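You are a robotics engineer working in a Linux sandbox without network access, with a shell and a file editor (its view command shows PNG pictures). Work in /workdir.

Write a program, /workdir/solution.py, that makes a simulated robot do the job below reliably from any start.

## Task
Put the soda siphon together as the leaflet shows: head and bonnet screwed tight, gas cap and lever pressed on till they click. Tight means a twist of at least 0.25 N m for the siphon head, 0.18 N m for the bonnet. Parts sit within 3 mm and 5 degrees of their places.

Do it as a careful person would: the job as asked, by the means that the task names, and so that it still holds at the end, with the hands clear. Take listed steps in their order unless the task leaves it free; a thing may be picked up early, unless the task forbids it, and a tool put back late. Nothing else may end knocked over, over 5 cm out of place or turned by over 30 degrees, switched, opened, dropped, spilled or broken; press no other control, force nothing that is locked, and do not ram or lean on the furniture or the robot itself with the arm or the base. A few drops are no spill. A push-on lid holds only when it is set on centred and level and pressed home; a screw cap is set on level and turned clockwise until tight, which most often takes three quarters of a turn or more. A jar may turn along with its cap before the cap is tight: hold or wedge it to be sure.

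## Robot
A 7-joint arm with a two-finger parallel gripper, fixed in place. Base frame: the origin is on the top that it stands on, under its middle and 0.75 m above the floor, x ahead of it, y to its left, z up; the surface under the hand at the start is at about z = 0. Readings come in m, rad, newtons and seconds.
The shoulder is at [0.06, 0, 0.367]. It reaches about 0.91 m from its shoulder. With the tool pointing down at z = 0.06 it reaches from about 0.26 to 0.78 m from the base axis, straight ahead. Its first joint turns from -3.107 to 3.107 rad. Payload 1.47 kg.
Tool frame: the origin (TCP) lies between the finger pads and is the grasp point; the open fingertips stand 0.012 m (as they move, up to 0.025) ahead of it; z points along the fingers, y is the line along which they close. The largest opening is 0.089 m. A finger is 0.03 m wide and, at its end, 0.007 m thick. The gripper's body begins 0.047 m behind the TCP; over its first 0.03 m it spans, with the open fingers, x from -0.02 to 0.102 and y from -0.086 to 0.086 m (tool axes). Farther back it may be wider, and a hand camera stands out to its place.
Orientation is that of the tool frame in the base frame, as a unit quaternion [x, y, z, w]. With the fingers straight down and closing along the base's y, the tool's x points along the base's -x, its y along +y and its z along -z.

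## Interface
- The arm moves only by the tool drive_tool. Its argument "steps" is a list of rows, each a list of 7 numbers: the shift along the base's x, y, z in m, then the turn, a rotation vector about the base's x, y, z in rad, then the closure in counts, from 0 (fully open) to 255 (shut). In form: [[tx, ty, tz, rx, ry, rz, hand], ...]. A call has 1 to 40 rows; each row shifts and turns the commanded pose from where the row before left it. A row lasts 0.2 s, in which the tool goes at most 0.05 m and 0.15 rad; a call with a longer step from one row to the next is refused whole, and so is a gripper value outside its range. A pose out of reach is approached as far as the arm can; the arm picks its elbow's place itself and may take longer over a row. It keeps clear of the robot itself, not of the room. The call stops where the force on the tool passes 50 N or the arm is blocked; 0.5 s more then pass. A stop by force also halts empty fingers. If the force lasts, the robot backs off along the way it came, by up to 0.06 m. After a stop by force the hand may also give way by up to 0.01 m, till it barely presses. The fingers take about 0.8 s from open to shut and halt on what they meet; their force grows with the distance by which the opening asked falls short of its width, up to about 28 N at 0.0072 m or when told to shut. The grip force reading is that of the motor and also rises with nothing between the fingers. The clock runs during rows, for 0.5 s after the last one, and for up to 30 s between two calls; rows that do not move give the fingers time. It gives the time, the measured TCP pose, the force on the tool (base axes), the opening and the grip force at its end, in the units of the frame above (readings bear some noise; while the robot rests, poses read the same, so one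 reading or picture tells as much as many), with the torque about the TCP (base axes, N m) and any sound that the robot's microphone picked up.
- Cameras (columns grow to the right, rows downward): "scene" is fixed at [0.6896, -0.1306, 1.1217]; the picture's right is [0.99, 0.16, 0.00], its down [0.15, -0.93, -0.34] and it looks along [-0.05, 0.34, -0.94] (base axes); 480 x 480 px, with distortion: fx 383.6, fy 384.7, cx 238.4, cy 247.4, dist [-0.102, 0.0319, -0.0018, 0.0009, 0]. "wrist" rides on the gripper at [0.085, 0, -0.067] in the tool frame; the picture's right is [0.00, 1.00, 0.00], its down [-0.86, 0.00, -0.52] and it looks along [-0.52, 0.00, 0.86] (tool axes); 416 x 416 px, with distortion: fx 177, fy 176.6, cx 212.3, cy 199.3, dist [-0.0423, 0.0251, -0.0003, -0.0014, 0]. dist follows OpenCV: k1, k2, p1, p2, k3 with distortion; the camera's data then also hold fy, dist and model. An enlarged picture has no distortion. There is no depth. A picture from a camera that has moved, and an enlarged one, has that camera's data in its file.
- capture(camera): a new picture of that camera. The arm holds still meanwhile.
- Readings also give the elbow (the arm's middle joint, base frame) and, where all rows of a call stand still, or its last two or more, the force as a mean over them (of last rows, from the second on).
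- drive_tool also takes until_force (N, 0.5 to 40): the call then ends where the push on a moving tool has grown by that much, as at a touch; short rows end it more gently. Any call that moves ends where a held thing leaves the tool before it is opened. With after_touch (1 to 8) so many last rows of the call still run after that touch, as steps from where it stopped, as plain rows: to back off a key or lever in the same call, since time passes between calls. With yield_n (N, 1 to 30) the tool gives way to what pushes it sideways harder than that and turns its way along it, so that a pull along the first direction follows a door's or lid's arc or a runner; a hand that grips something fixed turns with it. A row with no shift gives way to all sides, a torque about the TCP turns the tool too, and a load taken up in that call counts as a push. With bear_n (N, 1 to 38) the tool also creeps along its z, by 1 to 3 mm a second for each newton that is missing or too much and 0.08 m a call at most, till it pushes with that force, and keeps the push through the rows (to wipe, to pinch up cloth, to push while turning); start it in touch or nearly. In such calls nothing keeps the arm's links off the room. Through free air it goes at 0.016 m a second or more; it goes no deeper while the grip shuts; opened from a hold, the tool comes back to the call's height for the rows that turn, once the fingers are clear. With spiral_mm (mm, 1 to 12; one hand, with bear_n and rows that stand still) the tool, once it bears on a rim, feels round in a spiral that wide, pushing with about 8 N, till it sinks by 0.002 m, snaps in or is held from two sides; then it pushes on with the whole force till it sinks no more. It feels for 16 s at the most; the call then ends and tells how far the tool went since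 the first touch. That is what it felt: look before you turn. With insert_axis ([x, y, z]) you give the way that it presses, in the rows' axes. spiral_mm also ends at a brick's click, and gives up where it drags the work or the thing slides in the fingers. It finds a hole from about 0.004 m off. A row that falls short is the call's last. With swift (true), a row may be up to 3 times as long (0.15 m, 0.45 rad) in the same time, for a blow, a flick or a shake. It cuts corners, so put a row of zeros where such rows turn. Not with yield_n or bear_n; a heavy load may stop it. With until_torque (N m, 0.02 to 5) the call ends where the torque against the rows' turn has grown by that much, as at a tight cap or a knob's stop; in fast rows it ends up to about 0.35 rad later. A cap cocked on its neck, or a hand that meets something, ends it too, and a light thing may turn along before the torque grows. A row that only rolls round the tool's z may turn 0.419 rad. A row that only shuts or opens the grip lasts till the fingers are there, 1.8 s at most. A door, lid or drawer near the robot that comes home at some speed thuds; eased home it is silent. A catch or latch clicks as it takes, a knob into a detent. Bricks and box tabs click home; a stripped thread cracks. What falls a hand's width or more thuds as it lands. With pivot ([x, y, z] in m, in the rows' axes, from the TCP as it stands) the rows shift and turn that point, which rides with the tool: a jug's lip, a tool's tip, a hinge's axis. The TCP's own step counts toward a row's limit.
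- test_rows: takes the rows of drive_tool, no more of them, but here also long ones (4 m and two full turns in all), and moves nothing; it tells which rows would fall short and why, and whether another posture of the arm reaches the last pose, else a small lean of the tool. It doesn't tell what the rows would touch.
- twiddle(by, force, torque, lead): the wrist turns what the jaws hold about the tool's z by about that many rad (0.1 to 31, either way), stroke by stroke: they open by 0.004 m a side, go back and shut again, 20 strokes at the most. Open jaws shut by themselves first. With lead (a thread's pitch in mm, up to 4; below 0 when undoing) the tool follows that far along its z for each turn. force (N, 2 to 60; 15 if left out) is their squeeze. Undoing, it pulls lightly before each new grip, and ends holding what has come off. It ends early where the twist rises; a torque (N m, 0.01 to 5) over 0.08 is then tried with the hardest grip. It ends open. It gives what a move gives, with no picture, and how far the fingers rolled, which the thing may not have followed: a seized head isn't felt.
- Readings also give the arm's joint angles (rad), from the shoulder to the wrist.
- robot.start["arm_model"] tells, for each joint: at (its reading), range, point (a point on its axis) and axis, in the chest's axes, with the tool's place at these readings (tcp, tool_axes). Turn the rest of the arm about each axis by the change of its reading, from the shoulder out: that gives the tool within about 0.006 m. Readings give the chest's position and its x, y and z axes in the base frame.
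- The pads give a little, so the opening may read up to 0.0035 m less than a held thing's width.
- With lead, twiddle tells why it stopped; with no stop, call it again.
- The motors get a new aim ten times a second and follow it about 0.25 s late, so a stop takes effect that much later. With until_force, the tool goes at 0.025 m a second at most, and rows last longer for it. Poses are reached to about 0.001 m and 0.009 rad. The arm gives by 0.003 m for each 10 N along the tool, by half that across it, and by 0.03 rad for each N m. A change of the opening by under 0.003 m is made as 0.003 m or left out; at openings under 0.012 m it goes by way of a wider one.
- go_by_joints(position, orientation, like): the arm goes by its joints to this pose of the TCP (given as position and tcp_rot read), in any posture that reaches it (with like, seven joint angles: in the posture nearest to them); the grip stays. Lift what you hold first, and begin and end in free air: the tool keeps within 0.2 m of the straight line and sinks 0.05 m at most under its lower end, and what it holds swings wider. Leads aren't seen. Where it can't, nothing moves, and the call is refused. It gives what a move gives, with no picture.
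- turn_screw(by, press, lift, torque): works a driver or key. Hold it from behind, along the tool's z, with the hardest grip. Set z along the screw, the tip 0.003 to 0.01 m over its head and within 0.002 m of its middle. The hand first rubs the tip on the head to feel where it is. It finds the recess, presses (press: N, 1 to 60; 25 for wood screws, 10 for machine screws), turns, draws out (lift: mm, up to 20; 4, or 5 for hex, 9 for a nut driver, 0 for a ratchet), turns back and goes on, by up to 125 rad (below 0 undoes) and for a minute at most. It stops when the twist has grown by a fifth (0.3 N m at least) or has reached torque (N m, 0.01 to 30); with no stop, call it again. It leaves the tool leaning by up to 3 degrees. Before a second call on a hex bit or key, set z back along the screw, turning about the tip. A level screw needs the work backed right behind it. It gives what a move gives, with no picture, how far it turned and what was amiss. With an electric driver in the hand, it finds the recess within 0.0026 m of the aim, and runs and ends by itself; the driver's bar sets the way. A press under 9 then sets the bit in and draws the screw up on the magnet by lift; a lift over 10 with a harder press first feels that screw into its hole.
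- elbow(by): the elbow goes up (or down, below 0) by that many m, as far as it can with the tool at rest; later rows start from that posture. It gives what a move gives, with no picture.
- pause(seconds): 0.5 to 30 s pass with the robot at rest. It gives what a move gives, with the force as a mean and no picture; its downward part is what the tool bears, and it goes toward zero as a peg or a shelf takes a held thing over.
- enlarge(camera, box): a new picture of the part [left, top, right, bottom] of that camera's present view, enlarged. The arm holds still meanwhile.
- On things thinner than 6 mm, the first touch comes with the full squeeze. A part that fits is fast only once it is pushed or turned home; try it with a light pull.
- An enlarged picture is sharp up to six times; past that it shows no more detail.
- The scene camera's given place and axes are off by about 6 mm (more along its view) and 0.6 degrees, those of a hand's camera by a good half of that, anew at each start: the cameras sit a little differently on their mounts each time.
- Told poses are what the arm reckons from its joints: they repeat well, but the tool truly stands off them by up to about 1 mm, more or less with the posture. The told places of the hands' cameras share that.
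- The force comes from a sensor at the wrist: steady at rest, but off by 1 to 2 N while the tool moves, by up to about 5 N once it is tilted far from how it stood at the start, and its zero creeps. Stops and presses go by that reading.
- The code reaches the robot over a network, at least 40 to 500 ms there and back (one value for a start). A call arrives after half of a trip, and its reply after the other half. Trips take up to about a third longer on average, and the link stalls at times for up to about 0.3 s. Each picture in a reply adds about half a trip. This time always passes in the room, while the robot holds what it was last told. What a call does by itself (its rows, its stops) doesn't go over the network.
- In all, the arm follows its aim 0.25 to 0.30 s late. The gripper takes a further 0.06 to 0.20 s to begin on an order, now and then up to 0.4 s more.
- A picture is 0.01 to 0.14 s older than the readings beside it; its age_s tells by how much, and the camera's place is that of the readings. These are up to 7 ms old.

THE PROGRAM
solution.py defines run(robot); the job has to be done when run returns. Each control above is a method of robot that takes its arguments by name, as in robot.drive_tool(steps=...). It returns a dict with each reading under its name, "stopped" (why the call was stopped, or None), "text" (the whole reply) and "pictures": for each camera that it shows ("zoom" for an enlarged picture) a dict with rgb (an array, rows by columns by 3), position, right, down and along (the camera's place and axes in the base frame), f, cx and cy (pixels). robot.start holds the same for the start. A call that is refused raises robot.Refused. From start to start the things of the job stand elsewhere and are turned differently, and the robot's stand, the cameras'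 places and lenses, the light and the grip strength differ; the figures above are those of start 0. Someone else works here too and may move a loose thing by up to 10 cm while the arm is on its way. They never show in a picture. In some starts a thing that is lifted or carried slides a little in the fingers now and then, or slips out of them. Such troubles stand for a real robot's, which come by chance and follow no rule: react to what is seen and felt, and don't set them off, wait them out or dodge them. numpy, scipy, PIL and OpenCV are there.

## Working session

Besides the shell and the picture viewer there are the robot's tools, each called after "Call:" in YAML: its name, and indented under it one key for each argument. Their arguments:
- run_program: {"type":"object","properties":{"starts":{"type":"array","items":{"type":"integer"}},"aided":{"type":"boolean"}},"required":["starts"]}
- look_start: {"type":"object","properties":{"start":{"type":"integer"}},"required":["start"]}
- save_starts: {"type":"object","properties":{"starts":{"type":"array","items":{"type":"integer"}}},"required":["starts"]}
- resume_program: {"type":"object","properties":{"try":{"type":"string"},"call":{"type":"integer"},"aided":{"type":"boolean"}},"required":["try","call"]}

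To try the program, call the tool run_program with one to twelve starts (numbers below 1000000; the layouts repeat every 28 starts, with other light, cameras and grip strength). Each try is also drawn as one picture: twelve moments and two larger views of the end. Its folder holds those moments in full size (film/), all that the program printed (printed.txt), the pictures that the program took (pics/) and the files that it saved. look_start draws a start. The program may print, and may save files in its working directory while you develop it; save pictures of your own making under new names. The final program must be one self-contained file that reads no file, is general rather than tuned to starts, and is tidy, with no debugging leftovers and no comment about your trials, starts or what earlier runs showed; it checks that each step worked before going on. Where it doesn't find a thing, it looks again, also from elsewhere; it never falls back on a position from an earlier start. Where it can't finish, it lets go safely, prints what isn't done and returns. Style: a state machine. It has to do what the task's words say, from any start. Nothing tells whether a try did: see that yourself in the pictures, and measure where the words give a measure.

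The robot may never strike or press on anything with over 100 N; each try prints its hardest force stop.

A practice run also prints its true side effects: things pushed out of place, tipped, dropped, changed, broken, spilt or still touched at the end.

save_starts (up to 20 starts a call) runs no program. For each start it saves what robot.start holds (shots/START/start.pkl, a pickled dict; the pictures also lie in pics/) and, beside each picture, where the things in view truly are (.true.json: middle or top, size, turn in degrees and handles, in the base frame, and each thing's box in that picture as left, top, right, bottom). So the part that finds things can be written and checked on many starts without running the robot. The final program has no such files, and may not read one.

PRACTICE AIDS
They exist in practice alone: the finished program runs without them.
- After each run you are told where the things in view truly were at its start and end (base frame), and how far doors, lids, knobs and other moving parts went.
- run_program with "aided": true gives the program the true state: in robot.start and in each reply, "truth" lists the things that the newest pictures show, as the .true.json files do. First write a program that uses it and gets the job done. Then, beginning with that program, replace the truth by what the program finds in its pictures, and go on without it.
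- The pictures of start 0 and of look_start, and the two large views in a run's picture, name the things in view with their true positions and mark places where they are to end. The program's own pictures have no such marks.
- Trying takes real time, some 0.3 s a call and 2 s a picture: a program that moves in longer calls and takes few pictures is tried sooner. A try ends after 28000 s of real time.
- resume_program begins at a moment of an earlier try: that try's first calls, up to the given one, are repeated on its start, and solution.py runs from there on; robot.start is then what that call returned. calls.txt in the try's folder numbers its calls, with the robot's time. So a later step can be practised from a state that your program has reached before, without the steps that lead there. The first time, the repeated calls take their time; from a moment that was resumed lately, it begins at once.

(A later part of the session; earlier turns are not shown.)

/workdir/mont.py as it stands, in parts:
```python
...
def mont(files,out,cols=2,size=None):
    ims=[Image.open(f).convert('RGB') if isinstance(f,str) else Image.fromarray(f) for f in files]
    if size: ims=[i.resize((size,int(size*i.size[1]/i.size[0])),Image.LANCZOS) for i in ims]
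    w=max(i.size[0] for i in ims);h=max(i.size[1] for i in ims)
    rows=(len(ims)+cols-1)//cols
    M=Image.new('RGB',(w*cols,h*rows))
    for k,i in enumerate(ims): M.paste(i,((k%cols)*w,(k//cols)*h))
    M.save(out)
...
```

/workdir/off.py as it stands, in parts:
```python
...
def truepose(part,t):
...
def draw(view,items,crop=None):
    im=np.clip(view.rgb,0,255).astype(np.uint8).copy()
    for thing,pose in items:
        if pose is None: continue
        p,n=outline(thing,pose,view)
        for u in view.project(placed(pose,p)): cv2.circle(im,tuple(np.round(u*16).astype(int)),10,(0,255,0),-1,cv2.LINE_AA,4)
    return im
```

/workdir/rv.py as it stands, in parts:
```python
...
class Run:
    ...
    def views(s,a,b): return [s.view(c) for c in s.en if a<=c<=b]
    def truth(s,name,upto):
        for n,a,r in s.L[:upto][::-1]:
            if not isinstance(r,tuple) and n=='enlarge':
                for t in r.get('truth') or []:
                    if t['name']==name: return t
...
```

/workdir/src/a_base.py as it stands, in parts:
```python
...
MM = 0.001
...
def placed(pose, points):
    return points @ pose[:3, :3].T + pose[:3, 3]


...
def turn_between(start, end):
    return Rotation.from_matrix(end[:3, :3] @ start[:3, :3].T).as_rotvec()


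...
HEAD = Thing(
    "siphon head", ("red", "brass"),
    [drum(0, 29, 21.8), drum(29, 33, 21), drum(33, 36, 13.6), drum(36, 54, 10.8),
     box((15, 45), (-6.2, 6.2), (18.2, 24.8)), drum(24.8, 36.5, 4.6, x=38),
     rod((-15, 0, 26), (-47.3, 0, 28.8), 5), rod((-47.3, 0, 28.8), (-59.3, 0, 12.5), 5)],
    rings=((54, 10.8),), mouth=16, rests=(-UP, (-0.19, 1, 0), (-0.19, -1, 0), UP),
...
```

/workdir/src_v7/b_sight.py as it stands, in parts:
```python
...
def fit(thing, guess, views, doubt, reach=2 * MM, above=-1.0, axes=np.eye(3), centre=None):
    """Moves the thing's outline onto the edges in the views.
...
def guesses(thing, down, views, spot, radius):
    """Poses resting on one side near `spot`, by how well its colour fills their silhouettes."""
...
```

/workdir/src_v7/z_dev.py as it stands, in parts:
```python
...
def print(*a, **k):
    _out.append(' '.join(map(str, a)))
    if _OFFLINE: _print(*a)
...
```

```bash
cd /workdir; cat src/b_sight.py
```

```text
# ----------------------------------------------------------------------------- sight

def ramp(value, low, high):
    return np.clip((value - low) / (high - low), 0, 1)


def tint_of(rgb):
    """Log red/green and blue/green ratios, which shadows hardly change."""
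    logs = np.log(rgb + 6)
    return logs[..., [0, 2]] - logs[..., [1]]


class Eye:
    """What is learnt about the hand camera: the table's tint in it and its mounting error."""

    def __init__(self):
        self.table_tint = None
        self.mount_error = np.zeros(6)

    def learn_tint(self, views):
        tints = np.concatenate([tint_of(view.rgb[::4, ::4]).reshape(-1, 2) for view in views])
        wooden = (tints[:, 1] < -0.18) & (tints[:, 0] < -tints[:, 1])
        self.table_tint = np.median(tints[wooden] if wooden.any() else tints, axis=0)


class View:
    """One undistorted picture of the hand camera."""

    def __init__(self, picture, eye):
        self.rgb = cv2.GaussianBlur(picture["rgb"].astype(np.float32), (0, 0), 0.8)
        axes = np.array([picture["right"], picture["down"], picture["along"]]).T
        self.told = frame(Rotation.from_matrix(axes).as_matrix(), picture["position"])
        self.focal, self.centre = picture["f"], np.array([picture["cx"], picture["cy"]])
        self.width, self.eye, self.classes = self.rgb.shape[1], eye, None

    @property
    def pose(self):
        return self.told @ shift(self.eye.mount_error[:3]) @ turn(self.eye.mount_error[3:])

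    def pixels(self, local):
        return local[..., :2] / np.maximum(local[..., 2:], MM) * self.focal + self.centre

    def project(self, points):
        return self.pixels(placed(inverse(self.pose), points))

    def shows(self, pixels, border=0):
        return ((pixels >= border) & (pixels <= self.width - 1 - border)).all(axis=-1)

    def colour(self, names):
        """How well each pixel matches any of the named colours, from 0 to 1."""
        if self.classes is None:
            tint = tint_of(self.rgb) - self.eye.table_tint
            warm, rosy = tint @ (0.49, -0.87), tint @ (0.87, 0.49)
            red, blue = ramp(rosy, 0.26, 0.40), ramp(warm, -0.45, -0.60)
            brown = ramp(rosy, 0.03, 0.08) * (1 - red)
            brass = ramp(rosy, -0.04, -0.12) * ramp(warm, 0.08, 0.25)
            grey = ramp(warm, -0.05, -0.17) * (1 - blue) * ramp(rosy, 0.10, 0.05)
            table = ramp(np.abs(rosy), 0.08, 0.05) * ramp(warm, -0.12, -0.06)
            shade = self.rgb.mean(axis=2)
            classes = dict(red=red, blue=blue, brown=brown, brass=brass, grey=grey, table=table,
                           black=ramp(shade / np.median(shade), 0.55, 0.35))
            self.classes = {name: (255 * share).astype(np.uint8) for name, share in classes.items()}
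        return np.minimum(sum(self.classes[name] / np.float32(255) for name in names), 1)


def sample(image, pixels):
    pixels = pixels.astype(np.float32)
    return cv2.remap(image, pixels[..., 0], pixels[..., 1], cv2.INTER_LINEAR,
                     borderMode=cv2.BORDER_REPLICATE)


def mosaic(views, colours, points):
    """A colour's strength at a grid of points in each view; NaN where a view misses them."""
    layers = []
    for view in views:
        pixels = view.project(points)
        layers.append(np.where(view.shows(pixels), sample(view.colour(colours), pixels), np.nan))
    return np.array(layers)


def mean_seen(layers):
    return np.nansum(layers, axis=0) / np.maximum(np.isfinite(layers).sum(axis=0), 1)


def ground_grid(centre, reach, step, height):
    offsets = np.arange(-reach, reach + step / 2, step)
    xs, ys = np.meshgrid(centre[0] + offsets, centre[1] + offsets, indexing="ij")
    return np.dstack([xs, ys, np.full_like(xs, height)])


def ring_mean(image, inner, outer):
    """Mean over a ring round every cell; the radii are in cells."""
    offsets = np.arange(-int(outer) - 1, int(outer) + 2)
    radii = np.hypot(*np.meshgrid(offsets, offsets))
    kernel = ((radii >= inner) & (radii <= outer)).astype(float)
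    return cv2.filter2D(image, -1, kernel / kernel.sum())


def peaks(score, points, least, apart):
    """Points at the score's local maxima, the best first."""
    cells = np.argwhere((score == maximum_filter(score, apart)) & (score > least))
    return [points[i, j] for i, j in sorted(cells, key=lambda cell: -score[tuple(cell)])]


def filled(polygons, size):
    mask = np.zeros((size, size), np.uint8)
    for polygon in polygons:
        corners = cv2.convexHull(np.round(polygon.reshape(-1, 2) * 16).astype(np.int32))
        cv2.fillConvexPoly(mask, corners, 1, shift=4)
    return mask


def template(mask, gap=0):
    """Filter that responds to a patch of this shape with nothing round it, beyond a blurred gap."""
    inner, outer = (cv2.dilate(mask, np.ones((2 * width + 1,) * 2, np.uint8)) for width in (gap, gap + 3))
    return mask / mask.sum() - (0.8 + 0.7 * gap) * (outer - inner) / (outer - inner).sum()


def distinct(options, count):
    """The best of (score, pose) options that are turned well apart from each other."""
    chosen = []
    for score, pose in sorted(options, key=first, reverse=True):
        if all(np.linalg.norm(turn_between(pose, other)) > 0.6 for _, other in chosen):
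            chosen.append((score, pose))
    return chosen[:count]


def outline(thing, pose, view):
    """Visible edge points of a thing, in its own frame, with their normals in the picture."""
    to_camera = inverse(view.pose) @ pose
    polygons = [view.pixels(placed(to_camera, piece.reshape(-1, 3))) for piece in thing.pieces]
    loops = []
    for piece, polygon in zip(thing.pieces, polygons):
        hull = cv2.convexHull(polygon.astype(np.float32), returnPoints=False).ravel()
        loops.append((piece.reshape(-1, 3)[hull], polygons))
    for height, radius in thing.rings:
        if inverse(to_camera)[2, 3] > height * MM:
            nearer = [polygon for piece, polygon in zip(thing.pieces, polygons)
                      if piece[..., 2].min() > (height - 0.1) * MM]
            loops.append((drum(height, height + 1, radius)[0], nearer))
    points, normals = [], []
    for loop, covering in loops:
        loop = np.vstack([loop, loop[:1]])
        pixels = view.pixels(placed(to_camera, loop))
        sides = np.diff(pixels, axis=0)
        lengths = np.linalg.norm(sides, axis=1) + 1e-9
        ends = np.cumsum(lengths)
        marks = np.arange(0.5, ends[-1], np.clip(ends[-1] / 40, 2, 6))
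        side = np.searchsorted(ends, marks)
        back = ((ends[side] - marks) / lengths[side])[:, None]
        normal = sides[side, ::-1] * (1, -1) / lengths[side, None]
        beside = pixels[side + 1] - sides[side] * back + 2.5 * normal
        keep = view.shows(beside, 4)
        columns, rows = np.round(beside[keep]).astype(int).T
        keep[keep] = filled(covering, view.width)[rows, columns] == 0
        points.append((loop[side + 1] * (1 - back) + loop[side] * back)[keep])
        normals.append(normal[keep])
    return np.concatenate(points), np.concatenate(normals)


def nearest_edges(view, pixels, normals, reach):
    """Offset along each normal to the clearest edge within reach, and that edge's contrast."""
    steps = np.arange(-np.ceil(reach) - 1.5, np.ceil(reach) + 1.6, 0.5)
    profile = sample(view.rgb, pixels[:, None] + normals[:, None] * steps[:, None])
    ahead, behind = profile[:, 4:], profile[:, :-4]
    shade = ahead.sum(axis=2, keepdims=True) + behind.sum(axis=2, keepdims=True) + 150
    change = (ahead - behind) * 6 / shade
    tone = (ahead + behind + 50) * 3 / shade
    brightening = change.mean(axis=2, keepdims=True)
    contrast = np.sqrt(((change - tone * brightening) ** 2).sum(axis=2)
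                       + 0.2 * brightening[..., 0] ** 2)
    steps = steps[2:-2]
    best = (contrast * np.exp(-0.5 * (steps / reach) ** 2))[:, 1:-1].argmax(axis=1) + 1
    before, peak, after = (contrast[np.arange(len(best)), best + i] for i in (-1, 0, 1))
    nudge = (after - before) / np.maximum(2 * (2 * peak - before - after), 1e-6)
    return steps[best] + 0.5 * np.clip(nudge, -1, 1), peak


def fit(thing, guess, views, doubt, reach=2 * MM, above=-1.0, axes=np.eye(3), centre=None):
    """Moves the thing's outline onto the edges in the views.

    `doubt` is the guess's uncertainty in three shifts along `axes` and three turns about
    `centre`; edges lower than `above` are taken as hidden. Returns the pose and the share of
    the outline that lies on edges.
    """
    centre = placed(guess, thing.middle) if centre is None else centre
    prior, change, pose, support = 1 / np.square(doubt), np.zeros(6), guess, 0.0
    for search in reach * np.array([1, 1, 0.7, 0.5, 0.3, 0.1, 0.1]):
        rows, misses, weights, matched = [], [], [], []
        for view in views:
            points, normals = outline(thing, pose, view)
            points = placed(pose, points)
            points, normals = points[points[:, 2] > above], normals[points[:, 2] > above]
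            if len(points) < 8:
                continue
            local = placed(inverse(view.pose), points)
            pixel_size = local[:, 2].mean() / view.focal
            noise = np.hypot(0.3 * MM, 0.6 * pixel_size)
            offsets, contrast = nearest_edges(view, view.pixels(local), normals,
                                              max(search, 2.5 * noise) / pixel_size)
            miss = offsets * pixel_size
            pull = np.c_[normals, -(normals * local[:, :2]).sum(axis=1) / local[:, 2]]
            pull = pull @ view.pose[:3, :3].T
            rows.append(np.c_[pull @ axes, np.cross(points - centre, pull) @ axes])
            misses.append(miss)
            trust = ramp(contrast, 0.015, 0.06) / (1 + (miss / max(search / 2, noise)) ** 2)
            weights.append(trust * 25 / len(points) / noise ** 2)
            matched.append(np.mean((np.abs(miss) < 1.5 * noise) * ramp(contrast, 0.015, 0.04)))
        if not rows:
            return guess, 0.0
        rows, misses, weights = map(np.concatenate, (rows, misses, weights))
        change += np.linalg.solve(rows.T @ (rows * weights[:, None]) + np.diag(prior),
                                  rows.T @ (weights * misses) - prior * change)
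        pose = shift(axes @ change[:3]) @ about(centre, turn(axes @ change[3:])) @ guess
        support = np.mean(matched)
    return pose, support


def guesses(thing, down, views, spot, radius):
    """Poses resting on one side near `spot`, by how well its colour fills their silhouettes."""
    cell = min(thing.size / 12, 3 * MM)
    shifts = ground_grid((0, 0), radius, cell, 0)
    yaws = [0] if thing.round and abs(down[2]) == 1 else np.arange(0, 6.28, thing.turn_step)
    poses = [thing.resting(down, yaw, spot) for yaw in yaws]
    half = int(1.5 * (thing.size + radius) / cell) + 6
    scores = np.zeros((len(poses), *shifts.shape[:2]))
    for view in views:
        camera = inverse(view.pose)
        scale = placed(camera, spot)[2] / view.focal / cell
        origin = view.project(spot) * scale - half
        colour = cv2.GaussianBlur(view.colour(thing.colours), (0, 0), 0.5 / scale)
        window = cv2.warpAffine(colour, np.c_[np.eye(2) * scale, -origin], (2 * half, 2 * half))
        moves = (view.project(spot + shifts) - view.project(spot)) * scale
        for score, pose in zip(scores, poses):
            polygons = [view.pixels(placed(camera @ pose, piece)).reshape(-1, 2) * scale - origin
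                        for piece in thing.pieces]
            corner = np.floor(np.concatenate(polygons).min(axis=0)) - 5
            size = int((np.concatenate(polygons) - corner).max()) + 6
            inside = filled([polygon - corner for polygon in polygons], size)
            match = cv2.filter2D(window, -1, template(inside, 1), anchor=(0, 0),
                                 borderType=cv2.BORDER_CONSTANT)
            score += sample(match, corner + moves) / len(views)
    found = [(score.max(), shift(shifts.reshape(-1, 3)[score.argmax()]) @ pose)
             for score, pose in zip(scores, poses)]
    return distinct(found, 2)


def mouth_shown(thing, pose, views):
    """Over 1 if the views that face the underside show the opening in it, under 1 if not."""
    cameras = [placed(inverse(pose), view.pose[:3, 3]) for view in views]
    facing = [view for view, camera in zip(views, cameras)
              if camera[2] < -0.25 * np.linalg.norm(camera)]
    if not thing.mouth or not facing:
        return 1.0
    return 0.4 + 1.6 * fit(disc(thing.mouth), pose, facing, np.repeat([0.3 * MM, 1e-4], 3), MM)[1]


def trust(thing, doubted, upright, pose):
    """Weight of a pose; it falls with each of the doubted (thing, pose) pairs that it is like."""
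    doubts = sum(other is thing and np.linalg.norm(placed(other_pose - pose, thing.middle)) < 0.015
                 and other_pose[:3, 2] @ pose[:3, 2] > 0.7 for other, other_pose in doubted)
    return 0.7 ** doubts * (upright if lean(pose) < 0.1 else 1)


def recognise(thing, views, spot, radius, belief, leaning=False):
    """A score from 0 to 1 and the pose of the thing near `spot`, on a surface of that height.

    It is taken to rest on one of its sides, or else to be `leaning` in any way. Rival poses
    are weighed by the function `belief`.
    """
    downs = [] if not views else thing.slants() if leaning else thing.rests
    options = [(likeness, guess, down) for down in downs
               for likeness, guess in guesses(thing, down, views, spot, radius) if likeness > 0.15]
    sightings = [(0.0, np.eye(4))]
    for likeness, guess, down in sorted(options, key=first, reverse=True)[:10]:
        tilt, lift = (0.2, 5) if leaning else (0.01 if abs(down[2]) == 1 else 0.06, 1)
        pose, support = fit(thing, guess, views, (5 * MM, 5 * MM, lift * MM, tilt, tilt, 0.2),
                            reach=np.clip(thing.size / 8, 2 * MM, 6 * MM))
        score = mouth_shown(thing, pose, views) * np.sqrt(likeness) * support
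        foot = thing.foot(pose)
        sightings.append((0.65 * score, raised(pose, max(0, -foot))) if leaning
                         else (score, raised(pose, spot[2] - foot)))
    return max(sightings, key=lambda seen: seen[0] * belief(seen[1]))


def calibrate(eye, views, spot):
    """Finds the bottle's bore in each view and, from how they agree, the camera's mounting.

    Returns the middle of the bore, or None if the views do not agree on one.
    """
    sightings = []
    for view in views:
        likeness, guess = guesses(BORE, -UP, [view], spot, 0.025)[0]
        if likeness > 0.4:
            pose, _ = fit(BORE, guess, [view], (3 * MM, 3 * MM, 1e-5, 1e-5, 1e-5, 1e-5), MM)
            sightings.append((view, view.project(pose[:3, 3])))
    if len(sightings) < 0.7 * len(views):
        return None

    def misses(unknowns):
        eye.mount_error = unknowns[:6] * np.repeat([2.5 * MM, 0.005], 3)
        bore = spot + unknowns[6:] * (0.02, 0.02, 0.5 * MM)
        off = [(view.project(bore) - pixel) * np.linalg.norm(view.told[:3, 3] - bore) / view.focal
               for view, pixel in sightings]
        return np.r_[np.ravel(off) / (0.2 * MM), unknowns]

    solution = least_squares(misses, np.zeros(9), loss="soft_l1", f_scale=2).x
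    agreed = np.median(np.abs(misses(solution)[:-9])) < 3
    return spot + solution[6:] * (0.02, 0.02, 0) if agreed else None
```

```bash
cd /workdir; cat src/c_table.py; cat rv.py ed.py off.py
```

```text
# ----------------------------------------------------------------------------- the table

BORE_HEIGHT = 0.170
POST_HEIGHT = 0.168
RACK = (-0.055, 0.015, 0.018)   # where the riser tube stands in the board's post
UNKNOWN_HEIGHT = 0.28           # the leaflet and whatever else hides the table count as this tall
NO_WALL = shift(-3 * X)
CELL = 2 * MM                   # of the map of the table


def bottle_spots(views):
    """Places where a grey column stands on a brown plate with bare table round it."""
    ground = ground_grid((0.5, 0), 0.55, 5 * MM, 0.015)
    plate = mean_seen(mosaic(views, BOTTLE.colours, ground))
    table = mean_seen(mosaic(views, ("table",), ground))
    column = np.mean([mean_seen(mosaic(views, ("grey",), ground + UP * height))
                      for height in (0.09, 0.12, 0.15)], axis=0)
    score = ring_mean(plate, 9, 14) * ring_mean(table, 22, 27) * ring_mean(column, 0, 4)
    return [np.array([*spot[:2], BORE_HEIGHT]) for spot in peaks(score, ground, 0.1, 15)[:3]]


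def find_base(thing, telltale, views, grid, allowed):
    """Pose of a thing by its flat base; a piece on that base tells which way round it is."""
    colour = mean_seen(mosaic(views, thing.colours, grid + UP * thing.pieces[0][1, 0, 2]))
    cell, options = grid[1, 0, 0] - grid[0, 0, 0], []
    half = int(0.11 / cell)
    for yaw in np.radians(np.arange(0, 360, 5)):
        base = placed(turn(UP * yaw), thing.pieces[0])[..., [1, 0]] / cell + half
        score = cv2.filter2D(colour, -1, template(filled([base], 2 * half + 1))) * allowed
        options.append((score.max(), shift(grid.reshape(-1, 3)[score.argmax()]) @ turn(UP * yaw)))
    options = distinct(options, 4)
    doubt = (5 * MM, 5 * MM, 1e-5, 1e-5, 1e-5, 0.1)
    poses = [fit(thing, guess, views, doubt, 5 * MM)[0] for score, guess in options
             if score >= 0.9 * options[0][0]]
    return max(poses, key=lambda pose: fit(telltale, pose, views, np.full(6, MM))[1])


def racked(part, pose):
    return part is RISER and lean(pose) < 0.3


def showing(part, pose):
    """Middle and radius of what shows of a loose part."""
    if racked(part, pose):
        return placed(pose, UP * 0.16), 0.025
    return placed(pose, part.middle), 1.3 * part.size + 0.006


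def racked_riser(guess, views):
    """A score and the pose of the riser tube in the board's post, where only its top shows."""
    pose, support = fit(RISER, guess, views, (4 * MM, 4 * MM, MM, 1e-3, 1e-3, 1e-3), 5 * MM,
                        POST_HEIGHT)
    flange = placed(pose, drum(153, 153.1, 9.5))
    likeness = mean_seen(mosaic(views, RISER.colours, flange)).mean()
    return np.sqrt(likeness) * support, at_height(pose, RACK[2])


def seated(part, guess, views, above=-1.0, play=0.0):
    """Pose of a part on the siphon, which may have turned by `play` since it was held."""
    doubt = (2 * MM, 2 * MM, 2 * MM, 0.005, 0.005, 0.1 if play else 0.03)
    return max((fit(part, guess @ turn(UP * yaw), views, doubt, 3 * MM, above)
                for yaw in np.arange(-play, play + 0.01, 0.15)), key=itemgetter(1))


class Relief:
    """Heights of obstacles on a millimetre grid, each widened by a margin."""
    CORNER, CELLS = np.array([-0.4, -1.0]), (1600, 2000)

    def __init__(self, prisms, margin):
        self.heights = np.zeros(self.CELLS, np.uint16)
        for polygon, top in sorted(prisms, key=lambda prism: prism[1]):
            corners = [np.round((polygon - self.CORNER)[:, ::-1] / MM).astype(np.int32)]
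            cv2.fillPoly(self.heights, corners, round(top / MM))
            cv2.polylines(self.heights, corners, True, round(top / MM), max(1, int(2 * margin / MM)))

    def at(self, points):
        cells = np.round((points[..., :2] - self.CORNER) / MM).astype(int)
        cells = np.clip(cells, 0, np.subtract(self.CELLS, 1))
        return self.heights[cells[..., 0], cells[..., 1]] * MM

    def clearance(self, points):
        return (points[..., 2] - self.at(points)).min(axis=-1)


def prisms_of(pieces, pose):
    corners = [placed(pose, piece.reshape(-1, 3)).astype(np.float32) for piece in pieces]
    return [(cv2.convexHull(points[:, :2].copy())[:, 0], points[:, 2].max()) for points in corners]


def from_shelf(points):
    """Distance of the nearest of the points from the top of the robot's stand."""
    return np.linalg.norm(points - np.clip(points, SHELF[0, 0], SHELF[1, 2]), axis=-1).min()


def overhung(points):
    return from_shelf(np.maximum(points, (-1, -1, SHELF[0, 0, 2]))) < 6 * MM


def drawn_back(tool, points):
    """The tool's pose, moved back along its lean until its points are not under the shelf."""
    for back in np.arange(0, 0.09, 0.01):
        pose = shift(-back * tool[:3, 2] * (1, 1, 0)) @ tool
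        if not overhung(placed(pose, points)):
            break
    return pose


def tidied(mask, operation, radius):
    kernel = cv2.getStructuringElement(cv2.MORPH_ELLIPSE, (2 * int(radius / CELL) + 1,) * 2)
    return cv2.morphologyEx(mask.astype(np.uint8), operation, kernel) > 0


def room_in(mask):
    """Each cell's distance from the border of the mask."""
    return cv2.distanceTransform(mask.astype(np.uint8), cv2.DIST_L2, 5) * CELL


def find_wall(hull, feet):
    """The side of the table's hull with most points at which something rises from the table.

    The pose's x axis points from the wall into the room.
    """
    sides = [(feet[feet @ level(yaw) < edge + 6 * MM], yaw) for yaw in np.arange(0, 6.28, 0.005)
             if (edge := (hull @ level(yaw)).min()) < -0.25]
    points, yaw = max(sides, key=lambda side: len(side[0]))
    if len(points) * CELL < 0.06:
        return NO_WALL
    middle = points.mean(axis=0)
    slope = np.polyfit((points - middle) @ level(yaw + np.pi / 2), points @ level(yaw), 1)[0]
    return shift(middle) @ turn(UP * (yaw - slope))


class Table:
    """Where everything stands, as made out from pictures taken all round above the bottle."""

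    def __init__(self, views, bore):
        self.bore, self.parts = bore, {}
        self.grid = ground_grid(bore, 0.56, CELL, 0)
        coarse = self.grid[::2, ::2]
        away = np.linalg.norm((coarse - bore)[..., :2], axis=2)
        self.fixtures = {STAND: np.eye(4),
                         BOTTLE: find_base(BOTTLE, HOLDER, views, coarse, away < 3 * MM),
                         BOARD: find_base(BOARD, POST, views, coarse, away > 0.11)}
        bottle, board = (prisms_of(thing.pieces, self.fixtures[thing]) for thing in (BOTTLE, BOARD))
        rack = prisms_of(POST.pieces, raised(self.fixtures[BOARD], 0.025))
        self.ground = Relief(bottle[:2] + board[:1], 0)
        self.screens = Relief(bottle[2:] + rack, 3 * MM)
        self.wooden, self.ruddy = np.full((2, *self.grid.shape[:2]), -1.0)
        self.map_room(views)

    def map_room(self, views):
        """Adds views to the map of the bare table, the wall, and large things in the way."""
        for strength, colours in ((self.wooden, ["table"]), (self.ruddy, ["table", "brown", "red"])):
            strength[:] = np.fmax.reduce([strength, *mosaic(views, colours, self.grid)])
        bare = tidied(self.wooden > 0.5, cv2.MORPH_OPEN, 0.008).astype(np.uint8)
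        _, labels, stats, _ = cv2.connectedComponentsWithStats(bare)
        self.bare = labels == 1 + stats[1:, cv2.CC_STAT_AREA].argmax()
        hull = cv2.convexHull(np.argwhere(self.bare))[:, 0]
        top = filled([hull[:, ::-1]], len(self.grid)) > 0
        floor = tidied((self.ruddy > 0.5) & ~top, cv2.MORPH_OPEN, 0.02)
        hidden = ~self.bare & ~floor & (self.ground.at(self.grid) == 0)
        solid = tidied(hidden & (self.wooden >= 0), cv2.MORPH_OPEN, 0.02)
        feet = self.bare & (room_in(~solid) < 1.5 * CELL)
        self.wall = find_wall(self.grid[tuple(hull.T)], self.grid[feet])
        hidden &= placed(inverse(self.wall), self.grid)[..., 0] > 2 * CELL
        self.large = tidied(hidden, cv2.MORPH_OPEN, 0.033)
        self.fringe = hidden & (room_in(~self.large) < 0.015)
        self.inland = room_in(top & ~self.large) > 0.008

    def prisms(self, without=None):
        """Outlines and heights of all that stands on the table."""
        parts = [prism for part, pose in self.parts.items() for prism in prisms_of(part.pieces, pose)]
        unknown = self.large | self.fringe & (Relief(parts, 0.015).at(self.grid) == 0)
        contours = cv2.findContours(unknown.astype(np.uint8), cv2.RETR_EXTERNAL,
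                                    cv2.CHAIN_APPROX_SIMPLE)[0]
        return [(self.grid[contour[:, 0, 1], contour[:, 0, 0], :2], UNKNOWN_HEIGHT)
                for contour in contours] + [
            prism for thing, pose in {**self.fixtures, **self.parts}.items() if thing is not without
            for prism in prisms_of(thing.pieces, pose)]

    def enter(self, part, pose):
        """Notes a measured pose; a part that lies against the wall tells where that is."""
        self.parts[part] = pose
        gap = placed(inverse(self.wall) @ pose, part.corners)[:, 0].min()
        if gap < 0.01:
            self.wall = self.wall @ shift(X * gap)

    def below(self, point):
        """The spot under `point` on the table, the plate, the holder or the board."""
        return np.array([*point[:2], self.ground.at(point)])

    def in_sight(self, spot, views):
        """The views in which neither the bottle, the post nor the shelf hides the spot."""
        steps = np.linspace(0.05, 0.8, 100)[:, None]
        lines = [spot + steps * (view.pose[:3, 3] - spot) for view in views]
        return [view for view, line in zip(views, lines) if view.shows(view.project(spot), 12)
                and self.screens.clearance(line) > 0 and from_shelf(line) > 0]

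    def vacant(self):
        """Cells in which nothing known stands, not even a screw of the plate."""
        screws = [drum(0, 30, 4, x=x, y=y) for x, y in product((-63, 63), repeat=2)]
        known = [prism for thing, pose in {**self.fixtures, **self.parts}.items()
                 for prism in prisms_of(thing.pieces, pose)]
        taken = Relief(known + prisms_of(screws, self.fixtures[BOTTLE]), 0)
        return self.inland & (taken.at(self.grid) <= self.ground.at(self.grid))

    def fits_in(self, part, pose):
        """Whether no other thing is known to be in that place."""
        middle = placed(pose, part.middle)
        return self.screens.at(middle) == 0 and all(
            np.linalg.norm(placed(other_pose, other.surface) - middle, axis=1).min() > 9 * MM
            for other, other_pose in self.parts.items())

    def search(self, parts, views, doubted=(), leaning=False):
        """Enters those of the parts that the views show, the surest sightings first."""
        if RISER in parts and RISER not in self.parts:
            score, pose = racked_riser(self.fixtures[BOARD] @ shift(RACK), views)
            if score > 0.25:
                self.parts[RISER] = pose
        vacant, sightings = self.vacant(), []
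        for part in (part for part in parts if part not in self.parts):
            radius, belief = part.girth * MM / CELL, partial(trust, part, doubted, 1.2)
            heights = self.ground.at(self.grid) + min(part.middle[2], 0.015)
            colour = mean_seen(mosaic(views, part.colours, self.grid + UP * heights[..., None]))
            colour *= self.inland
            blob = ring_mean(colour, 0, radius) - 0.7 * ring_mean(colour, radius + 4, radius + 9)
            for spot in map(self.below, peaks(blob * vacant, self.grid, 0.08, 13)[:8]):
                score, pose = recognise(part, self.in_sight(spot, views), spot,
                                        part.size / 3 + 8 * MM, belief, leaning)
                sightings.append((score * belief(pose), part, pose))
        for score, part, pose in sorted(sightings, key=first, reverse=True):
            if score > 0.28 and part not in self.parts and self.fits_in(part, pose):
                self.parts[part] = pose

    def free_spots(self, shoulder, count=3):
        """Roomy spots of bare table within easy reach, ahead of the robot if there are any."""
        room = room_in(self.bare & (Relief(self.prisms(), 0).at(self.grid) == 0))
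        reach = np.linalg.norm((self.grid - shoulder)[..., :2], axis=2)
        away = np.linalg.norm((self.grid - self.bore)[..., :2], axis=2)
        score = (np.minimum(room, 0.13) - 0.1 * away - np.maximum(np.abs(reach - 0.47) - 0.08, 0)
                 - 0.2 * np.maximum(0.2 - self.grid[..., 0], 0))
        return peaks(score, self.grid, 0, 41)[:count]
from off import *
import json,re,os
from PIL import Image
class Run:
    def __init__(s,name):
        s.name=name; s.start,s.L=pickle.load(open(f'runs/{name}/log.pkl','rb'))
        fs=sorted(glob.glob(f'runs/{name}/pics/*zoom.png'),key=lambda f:int(f.split('/')[-1].split('_')[0]))
        s.en=[i+1 for i,l in enumerate(s.L) if l[0]=='enlarge']; s.files=dict(zip(s.en,fs))
        s.eye=Eye(); s.eye.learn_tint([s.view(c) for c in s.en[:2]])
        s.txt=open(f'runs/{name}/dev.txt').read()
        m=re.findall(r'mount \[(.*?)\]',s.txt); s.eye.mount_error=np.array(m[-1].split(),float)/1000
        s.states=[(int(a),b,c) for a,b,c in re.findall(r'^\[(\d+) t=\d+\] (\w+) (.*)$',s.txt,re.M)]
    def view(s,c):
        p=dict(s.L[c-1][2]['pictures']['zoom'],rgb=np.array(Image.open(s.files[c]).convert('RGB'))); return View(p,s.eye)
    def views(s,a,b): return [s.view(c) for c in s.en if a<=c<=b]
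    def truth(s,name,upto):
        for n,a,r in s.L[:upto][::-1]:
            if not isinstance(r,tuple) and n=='enlarge':
                for t in r.get('truth') or []:
                    if t['name']==name: return t
    def spans(s,state):
        for (a,st,p),(b,_,_) in zip(s.states,s.states[1:]+[(len(s.L),0,0)]):
            if st==state: yield a+1,b,next(t for t in PARTS if t.name==p)
A='src/a_base.py'; B='src/b_sight.py'; C='src/c_table.py'; D='src/d_arm.py'; E='src/e_plan.py'; F='src/f_job.py'; Z='src/z_dev.py'
def sub(f, a, b):
    s=open(f).read(); assert s.count(a)==1, (f,s.count(a),a); open(f,'w').write(s.replace(a,b))
def between(f, a, b, new):
    s=open(f).read(); i=s.index(a); j=s.index(b,i); open(f,'w').write(s[:i]+new+s[j:])
import pickle,glob,numpy as np,cv2,time,sys
for f in sorted(glob.glob('src/[a-y]_*.py')): exec(compile(open(f).read(),f,'exec'))
from mont import mont
np.set_printoptions(precision=1,suppress=True,linewidth=170)
def data(s):
    f=glob.glob(f'runs/018_start{s}/pics.pkl') or glob.glob(f'runs/017_start{s}/pics.pkl')
    return pickle.load(open(f[0],'rb'))
def truepose(part,t):
    c=np.array(t['centre']); yaw=np.radians(t['yaw']+90)
    if part is HEAD and t['tilt']>45:
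        ax=level(np.radians(t['yaw']-90)); Xd=-np.cross(UP,ax)*np.cos(.19)+UP*np.sin(.19)
        R=np.array([Xd,np.cross(ax,Xd),ax]).T; return frame(R,c-R@[-.01,0,.027]+[0,0,0])
    R=turn(UP*yaw)
    if t['tilt']>45: R=R@turn(Y*np.radians(-t['tilt']))
    off={'siphon head':[-.01,0,.027],'soda lever':[.018,0,.0205]}.get(part.name,[0,0,part.middle[2]])
    return frame(R[:3,:3],c-R[:3,:3]@off)
def draw(view,items,crop=None):
    im=np.clip(view.rgb,0,255).astype(np.uint8).copy()
    for thing,pose in items:
        if pose is None: continue
        p,n=outline(thing,pose,view)
        for u in view.project(placed(pose,p)): cv2.circle(im,tuple(np.round(u*16).astype(int)),10,(0,255,0),-1,cv2.LINE_AA,4)
    return im
```

```bash
cd /workdir; cat mont.py; cat > t40.py <<'E'
from rv import *
r=Run('031_start45')
vs=r.views(149,155)
t=r.truth('siphon head',155); print(t)
tp=truepose(HEAD,t); spot=placed(tp,HEAD.middle)*(1,1,0)
print(len(vs))
for g in (np.array([.1051,.3815,0.012]),):
  pass
# what the program guessed
for down in HEAD.rests:
    for likeness,guess in guesses(HEAD,down,vs,spot,0.014):
        pose,sup=fit(HEAD,guess,vs,(5*MM,5*MM,MM,.01,.01,.2),reach=5*MM)
        print(down,round(likeness,2),round(sup,2),(placed(pose,HEAD.middle)-placed(tp,HEAD.middle))*1000,np.degrees(turn_between(tp,pose)))
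mont([draw(v,[(HEAD,tp)]) for v in vs],3,400,'m.png')
E
python3 t40.py; sed -n 44,50p runs/031_start45/dev.txt
```

```text
import sys
from PIL import Image
def mont(files,out,cols=2,size=None):
    ims=[Image.open(f).convert('RGB') if isinstance(f,str) else Image.fromarray(f) for f in files]
    if size: ims=[i.resize((size,int(size*i.size[1]/i.size[0])),Image.LANCZOS) for i in ims]
    w=max(i.size[0] for i in ims);h=max(i.size[1] for i in ims)
    rows=(len(ims)+cols-1)//cols
    M=Image.new('RGB',(w*cols,h*rows))
    for k,i in enumerate(ims): M.paste(i,((k%cols)*w,(k//cols)*h))
    M.save(out)
if __name__=='__main__':
    mont(sys.argv[4:],sys.argv[1],int(sys.argv[2]),int(sys.argv[3]) or None)
{'name': 'siphon head', 'centre': [0.098, 0.391, 0.027], 'size': [0.044, 0.11, 0.054], 'yaw': -162.0, 'tilt': 0, 'foot_top_z': [0.0, 0.054]}
3
[-0. -0. -1.] 0.77 0.82 [-0.3  0.6  2.1] [0.  0.2 0.1]
[-0. -0. -1.] 0.69 0.49 [  5.4 -16.8   1.8] [  0.2   0.  180. ]
(-0.19, 1, 0) 0.57 0.12 [-0.   3.1 -3.8] [-40.6  80.3  -3.1]
(-0.19, 1, 0) 0.55 0.18 [  2.3 -13.6  -6.2] [-112.   -54.1  124.2]
(-0.19, -1, 0) 0.62 0.19 [-4.9  0.2 -9. ] [ 21.1 -87.6   9.8]
(-0.19, -1, 0) 0.53 0.16 [  7.5 -11.2  -6.4] [-120.3  -24.7 -122.9]
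[0. 0. 1.] 0.66 0.3 [-0.3  1.7 -2.3] [  56.  -171.1   -1.6]
[0. 0. 1.] 0.62 0.2 [  3.3 -14.8  -0.1] [-171.3  -54.3    0.1]
    held sups [0.76, 0.77, 0.44, 0.3] open 22.0 moved [ 0.2  0.1 -0.3] before: err [0.1 1.3 0.6] lean 28.8/29 yaw 0.1 after: err [0.3 1.4 0.3] lean 28.8/29 yaw 0.1
    touch True part z 11.3 tool [120.2 381.3  71.5] F [-1.8 -1.3 -5.1]
[148 t=253] locate siphon head
    located sup 0.39  err [  5.5 -16.8   0. ] lean 0.0/0 yaw -179.9
[155 t=264] plan siphon head
    tilt 0>0 width 43.6 final True goal [385.1 250.7 157. ]
[155 t=264] pick siphon headTraceback (most recent call last):
  File "/workdir/t40.py", line 14, in <module>
    mont([draw(v,[(HEAD,tp)]) for v in vs],3,400,'m.png')
    ~~~~^^^^^^^^^^^^^^^^^^^^^^^^^^^^^^^^^^^^^^^^^^^^^^^^^
  File "/workdir/mont.py", line 5, in mont
    if size: ims=[i.resize((size,int(size*i.size[1]/i.size[0])),Image.LANCZOS) for i in ims]
                                     ~~~~~~~~~~~~~~^~~~~~~~~~
TypeError: unsupported operand type(s) for /: 'str' and 'int'
```

```bash
cd /workdir; awk '/locate neck seal/{f=1} f{print} /locate siphon head/{exit}' runs/031_start31/dev.txt | cut -c1-180 | head -100; grep -h -A3 "place neck seal" runs/03[01]*/dev.txt | grep -E "held|touch" | paste - - | awk '{print $8,$9, $0}' | sed -E 's/held sups.*after://' | cut -c1-170 | head -30
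```

```text
[86 t=149] locate neck seal
    located sup 0.70  err [0.2 0.2 0. ] lean 0.1/0
[92 t=158] plan neck seal
    tilt 0>0 width 26.0 final True goal [449.7 295.6 174. ]
[92 t=158] pick neck seal
    pre-grasp sup 0.86 moved [ 0.5 -0.1 -0.2] err [ 0.7  0.1 -0.2] lean 0.0/0
    grip 24.3 1.6 F [-0.2 -0.2  0.1]
[98 t=169] place neck seal
    held sups [0.39, 0.46, 0.4, 0.39] open 24.3 moved [0. 0. 0.] before: err [ 0.4  0.8 -0.5] lean 0.3/1 after: err [ 0.4  0.8 -0.5] lean 0.3/1
    touch True part z 184.3 tool [450.6 295.5 211.6] F [-0.1 -0.3 -0.2]
    touch True part z 183.7 tool [451.5 295.4 211. ] F [-0.2 -0.1  0.7]
    touch True part z 183.9 tool [450.4 296.4 211.2] F [-0.1 -0.2  0. ]
    touch True part z 184.4 tool [449.8 296.6 211.7] F [-0.1 -0.4  1.2]
    touch True part z 184.6 tool [448.6 295.3 211.9] F [ 0.5 -0.1  0.3]
    touch True part z 183.9 tool [449.6 294.7 211.2] F [ 0.  -0.1  0.1]
    touch True part z 185.2 tool [450.8 294.9 212.5] F [-0.1  0.2 -0.1]
    touch True part z 186.3 tool [452.5 295.7 213.6] F [ 0.1 -0.1  0.1]
    touch True part z 184.9 tool [452.3 296.7 212.2] F [0.1 0.2 0.2]
    touch True part z 185.4 tool [450.3 298.  212.7] F [-0.3  0.   0.3]
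    touch True part z 186.5 tool [448.6 297.7 213.8] F [-0.2 -0.1  0.4]
    touch True part z 186.2 tool [447.7 296.4 213.5] F [-0.4  0.   0.8]
    touch True part z 185.7 tool [447.6 294.8 213. ] F [-0.1 -0.2 -0.1]
    touch True part z 185.4 tool [448.  293.6 212.7] F [-0.4 -0.1  0.4]
    touch True part z 185.0 tool [450.5 292.8 212.3] F [0.2 0.  0.3]
    touch True part z 184.8 tool [451.7 293.2 212.1] F [ 0.  -0.2  0.4]
neck seal, PLACE: it does not go on
[179 t=261] recover neck seal
[179 t=261] set_down neck seal
    held sups [0.72, 0.41, 0.43, 0.2] open 25.8 moved [0.7 0.2 0.9] before: err [-0.   0.6 -1.9] lean 0.2/1 after: err [ 0.7  0.8 -1. ] lean 0.2/1
    touch True part z -1.0 tool [498.7 178.5  25.4] F [0.  0.  0.2]
[188 t=272] locate neck seal
    located sup 0.74  err [0.3 0.  0. ] lean 0.0/0
[194 t=281] plan neck seal
    tilt 0>0 width 26.0 final True goal [449.7 295.6 174. ]
[194 t=281] pick neck seal
    pre-grasp sup 0.86 moved [ 0.5  0.2 -0.1] err [ 0.8  0.2 -0.1] lean 0.0/0
    grip 24.3 2.2 F [-0.2  0.1  0.2]
[200 t=297] place neck seal
    held sups [0.37, 0.53, 0.37, 0.44] open 24.3 moved [0. 0. 0.] before: err [ 0.3  0.7 -0.1] lean 0.2/0 after: err [ 0.3  0.7 -0.1] lean 0.2/0
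    touch True part z 184.6 tool [449.3 295.3 211.6] F [ 0.2  0.1 -0.1]
    touch True part z 185.6 tool [450.7 295.8 212.6] F [-0.2  0.1  0.2]
    touch True part z 185.2 tool [450.5 297.  212.2] F [ 0.  -0.1  0.2]
    touch True part z 185.1 tool [448.9 296.8 212.1] F [-0.4 -0.2  0.2]
    touch True part z 184.8 tool [448.4 296.  211.8] F [-0.1  0.1  0.1]
    touch True part z 184.6 tool [448.9 294.5 211.6] F [0.3 0.1 0. ]
    touch True part z 186.2 tool [450.9 294.7 213.2] F [ 0.  -0.2  0.4]
    touch True part z 186.1 tool [452.4 295.9 213.1] F [-0.2  0.2 -0.1]
    touch True part z 184.7 tool [451.3 296.9 211.7] F [-0.1 -0.5  0.1]
    touch True part z 185.6 tool [450.6 297.9 212.6] F [0.  0.  0.4]
    touch True part z 185.8 tool [447.5 297.9 212.8] F [0.  0.1 0.3]
    touch True part z 185.4 tool [447.  296.8 212.4] F [ 0.4 -0.1  0.1]
    touch True part z 184.0 tool [447.5 295.1 211. ] F [ 0.  -0.2  0. ]
    touch True part z 184.2 tool [448.5 293.2 211.2] F [-0.1  0.   0.1]
    touch True part z 184.8 tool [450.6 293.5 211.8] F [0.1 0.  0.1]
    touch True part z 183.7 tool [450.9 293.5 210.7] F [ 0.2 -0.2  0.3]
neck seal, PLACE: it does not go on
[289 t=397] recover neck seal
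[289 t=397] set_down neck seal
    held sups [0.7, 0.8, 0.44, 0.41] open 25.5 moved [ 0.4  0.2 -0.1] before: err [ 0.4 -0.3 -1.6] lean 0.0/2 after: err [ 0.8 -0.  -1.7] lean 0.2/2
    touch True part z -1.7 tool [497.2 178.7  25.4] F [-0.2 -0.4  0.7]
[299 t=410] locate neck seal
    located sup 0.73  err [0.2 0.9 0. ] lean 0.1/0
[305 t=419] plan neck seal
    tilt 0>0 width 26.0 final True goal [449.7 295.6 174. ]
[305 t=419] pick neck seal
    pre-grasp sup 0.86 moved [ 0.5  0.2 -0.2] err [ 0.6  1.1 -0.1] lean 0.0/0
    grip 22.8 0.1 F [ 0.2 -0.2 -0.2]
[311 t=436] place neck seal
neck seal, PLACE: a move was cut short (stopped in row 1: the held thing left the tool; the commanded pose is now the measured one)
[312 t=436] recover neck seal
[315 t=441] survey neck seal
    neck seal [497.5 179.4] e1 | siphon head [642.9 377.4] e1 | valve spring [455.6 198.3] e1 | valve pin [335.1 213. ] e1 | bonnet [587.9 176.9] e1 | gas cap [569.  231.9] e1 | so
[332 t=455] locate neck seal
    located sup 0.73  err [-0.1  0.9  0. ] lean 0.1/0
[339 t=478] plan neck seal
    tilt 0>0 width 26.0 final True goal [449.7 295.6 174. ]
[339 t=478] pick neck seal
    pre-grasp sup 0.88 moved [ 0.4 -0.  -0.2] err [ 0.2  0.9 -0.1] lean 0.1/0
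    grip 24.3 1.5 F [0.1 0.  0.2]
[345 t=489] place neck seal
    held sups [0.38, 0.51, 0.42, 0.48] open 24.3 moved [0. 0. 0.] before: err [0.9 0.6 0.3] lean 0.2/0 after: err [0.9 0.6 0.3] lean 0.2/0
    touch True part z 184.4 tool [449.6 295.7 212.2] F [0.  0.1 0. ]
    touch True part z 173.6 tool [451.2 295.7 201.4] F [-0.3  0.   0.3]
[365 t=512] tamp neck seal
    touch True  tool [450.4 295.6 207. ] F [-0.5 -0.3  0.5]
[371 t=521] let_go neck seal
[373 t=523] check neck seal
    check neck seal sup 0.66 moved [-0.2  0.4  1.1] yaw -0.0 err [-0.1  1.   1.1] lean 0.0/0
[379 t=532] locate siphon head
23.9 moved      	    touch True part z 173.8 tool [550.9 195.  201.2] F [0.1 0.  0.4]
24.5 moved      	    touch True part z 173.7 tool [448.7 295.3 200.2] F [-0.2  0.   0.5]
24.3 moved      	    touch True part z 173.1 tool [ 350.9 -294.3  200.7] F [-0.2  0.3  0.8]
24.0 moved      	    touch True part z 173.4 tool [451.3 295.1 201. ] F [-0.5  0.1  0.3]
24.4 moved      	    touch True part z 183.4 tool [501.4 244.9 211.2] F [ 0.1 -0.2  0. ]
244.6 210.5]     touch True part z 182.7 tool [502.4 244.6 210.5] F [ 0.  -0.1  0.3]	     
295.2 200.8]     touch False part z 172.9 tool [451.4 295.2 200.8] F [0.2 0.3 0.4]	     
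295.3 200.9]     touch True part z 173.2 tool [449.1 295.3 200.9] F [-0.1  0.3 -0.2]	     err [ 76.4 148.5 214. ] lean 0.2/0
449.7 -295.9     touch False part z 172.0 tool [ 449.7 -295.9  199.9] F [-0.3 -0.2  0.1]	     err [-0.   0.1 -0. ] lean 0.1/0
450.1 -295.5     touch True part z 173.9 tool [ 450.1 -295.5  200.7] F [-0.3  0.1  0.7]	     err [ 0.1  1.6 -0.2] lean 0.1/0
110.2 211.6]     touch True part z 184.0 tool [386.  110.2 211.6] F [0.1 0.  0. ]	    touch False part z 173.3 tool [386.7 110.7 200.9] F [0.4 0.4 1.9]
24.3 moved      err [ 0.4  0.8 -0.5] lean 0.3/1	    touch True part z 184.3 tool [450.6 295.5 211.6] F [-0.1 -0.3 -0.2]
295.4 211.     touch True part z 183.7 tool [451.5 295.4 211. ] F [-0.2 -0.1  0.7]	     err [ 0.3  0.7 -0.1] lean 0.2/0
295.3 211.6]     touch True part z 184.6 tool [449.3 295.3 211.6] F [ 0.2  0.1 -0.1]	    touch True part z 185.6 tool [450.7 295.8 212.6] F [-0.2  0.1  0.2]
short (stopped neck seal, PLACE: a move was cut short (stopped in row 1: the held thing left the tool; the commanded pose is now the measured one)	     err [0.9 0.6 0.3] 
295.7 212.2]     touch True part z 184.4 tool [449.6 295.7 212.2] F [0.  0.1 0. ]	    touch True part z 173.6 tool [451.2 295.7 201.4] F [-0.3  0.   0.3]
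24.3 moved      err [0.5 0.9 0.1] lean 0.2/0	    touch True part z 174.0 tool [ 350.4 -294.8  201.7] F [0.3 0.2 0.1]
23.9 moved      err [0.  0.4 0.6] lean 0.2/0	    touch True part z 174.1 tool [599.3 194.9 200.8] F [ 0.2 -0.2  0.1]
short (stopped neck seal, PLACE: a move was cut short (stopped in row 1: the held thing left the tool; the commanded pose is now the measured one)	     err [-0.   0.3  0.
450.4 -294.6     touch True part z 173.6 tool [ 450.4 -294.6  201.6] F [-0.5  0.   0.2]	     err [ 0.4 -0.3  0.1] lean 0.1/0
526. -109.5     touch True part z 173.5 tool [ 526.  -109.5  201.3] F [-0.3  0.   0.2]	     err [ 0.6  1.3 -1.1] lean 0.1/0
245. 212.7]     touch True part z 183.6 tool [500.9 245.  212.7] F [-0.1 -0.3 -0.2]	    touch True part z 184.5 tool [502.5 244.7 213.6] F [ 0.2  0.1 -0.1]
24.4 moved      err [-0.5  0.5  0. ] lean 0.2/0	    touch True part z 173.6 tool [385.9 250.6 201.3] F [ 0.2 -0.1  0.2]
24.1 moved      err [ 0.3 -1.2 -0.7] lean 0.2/0	    touch True part z 173.2 tool [449.1 294.8 201.4] F [0.  0.3 0.2]
```

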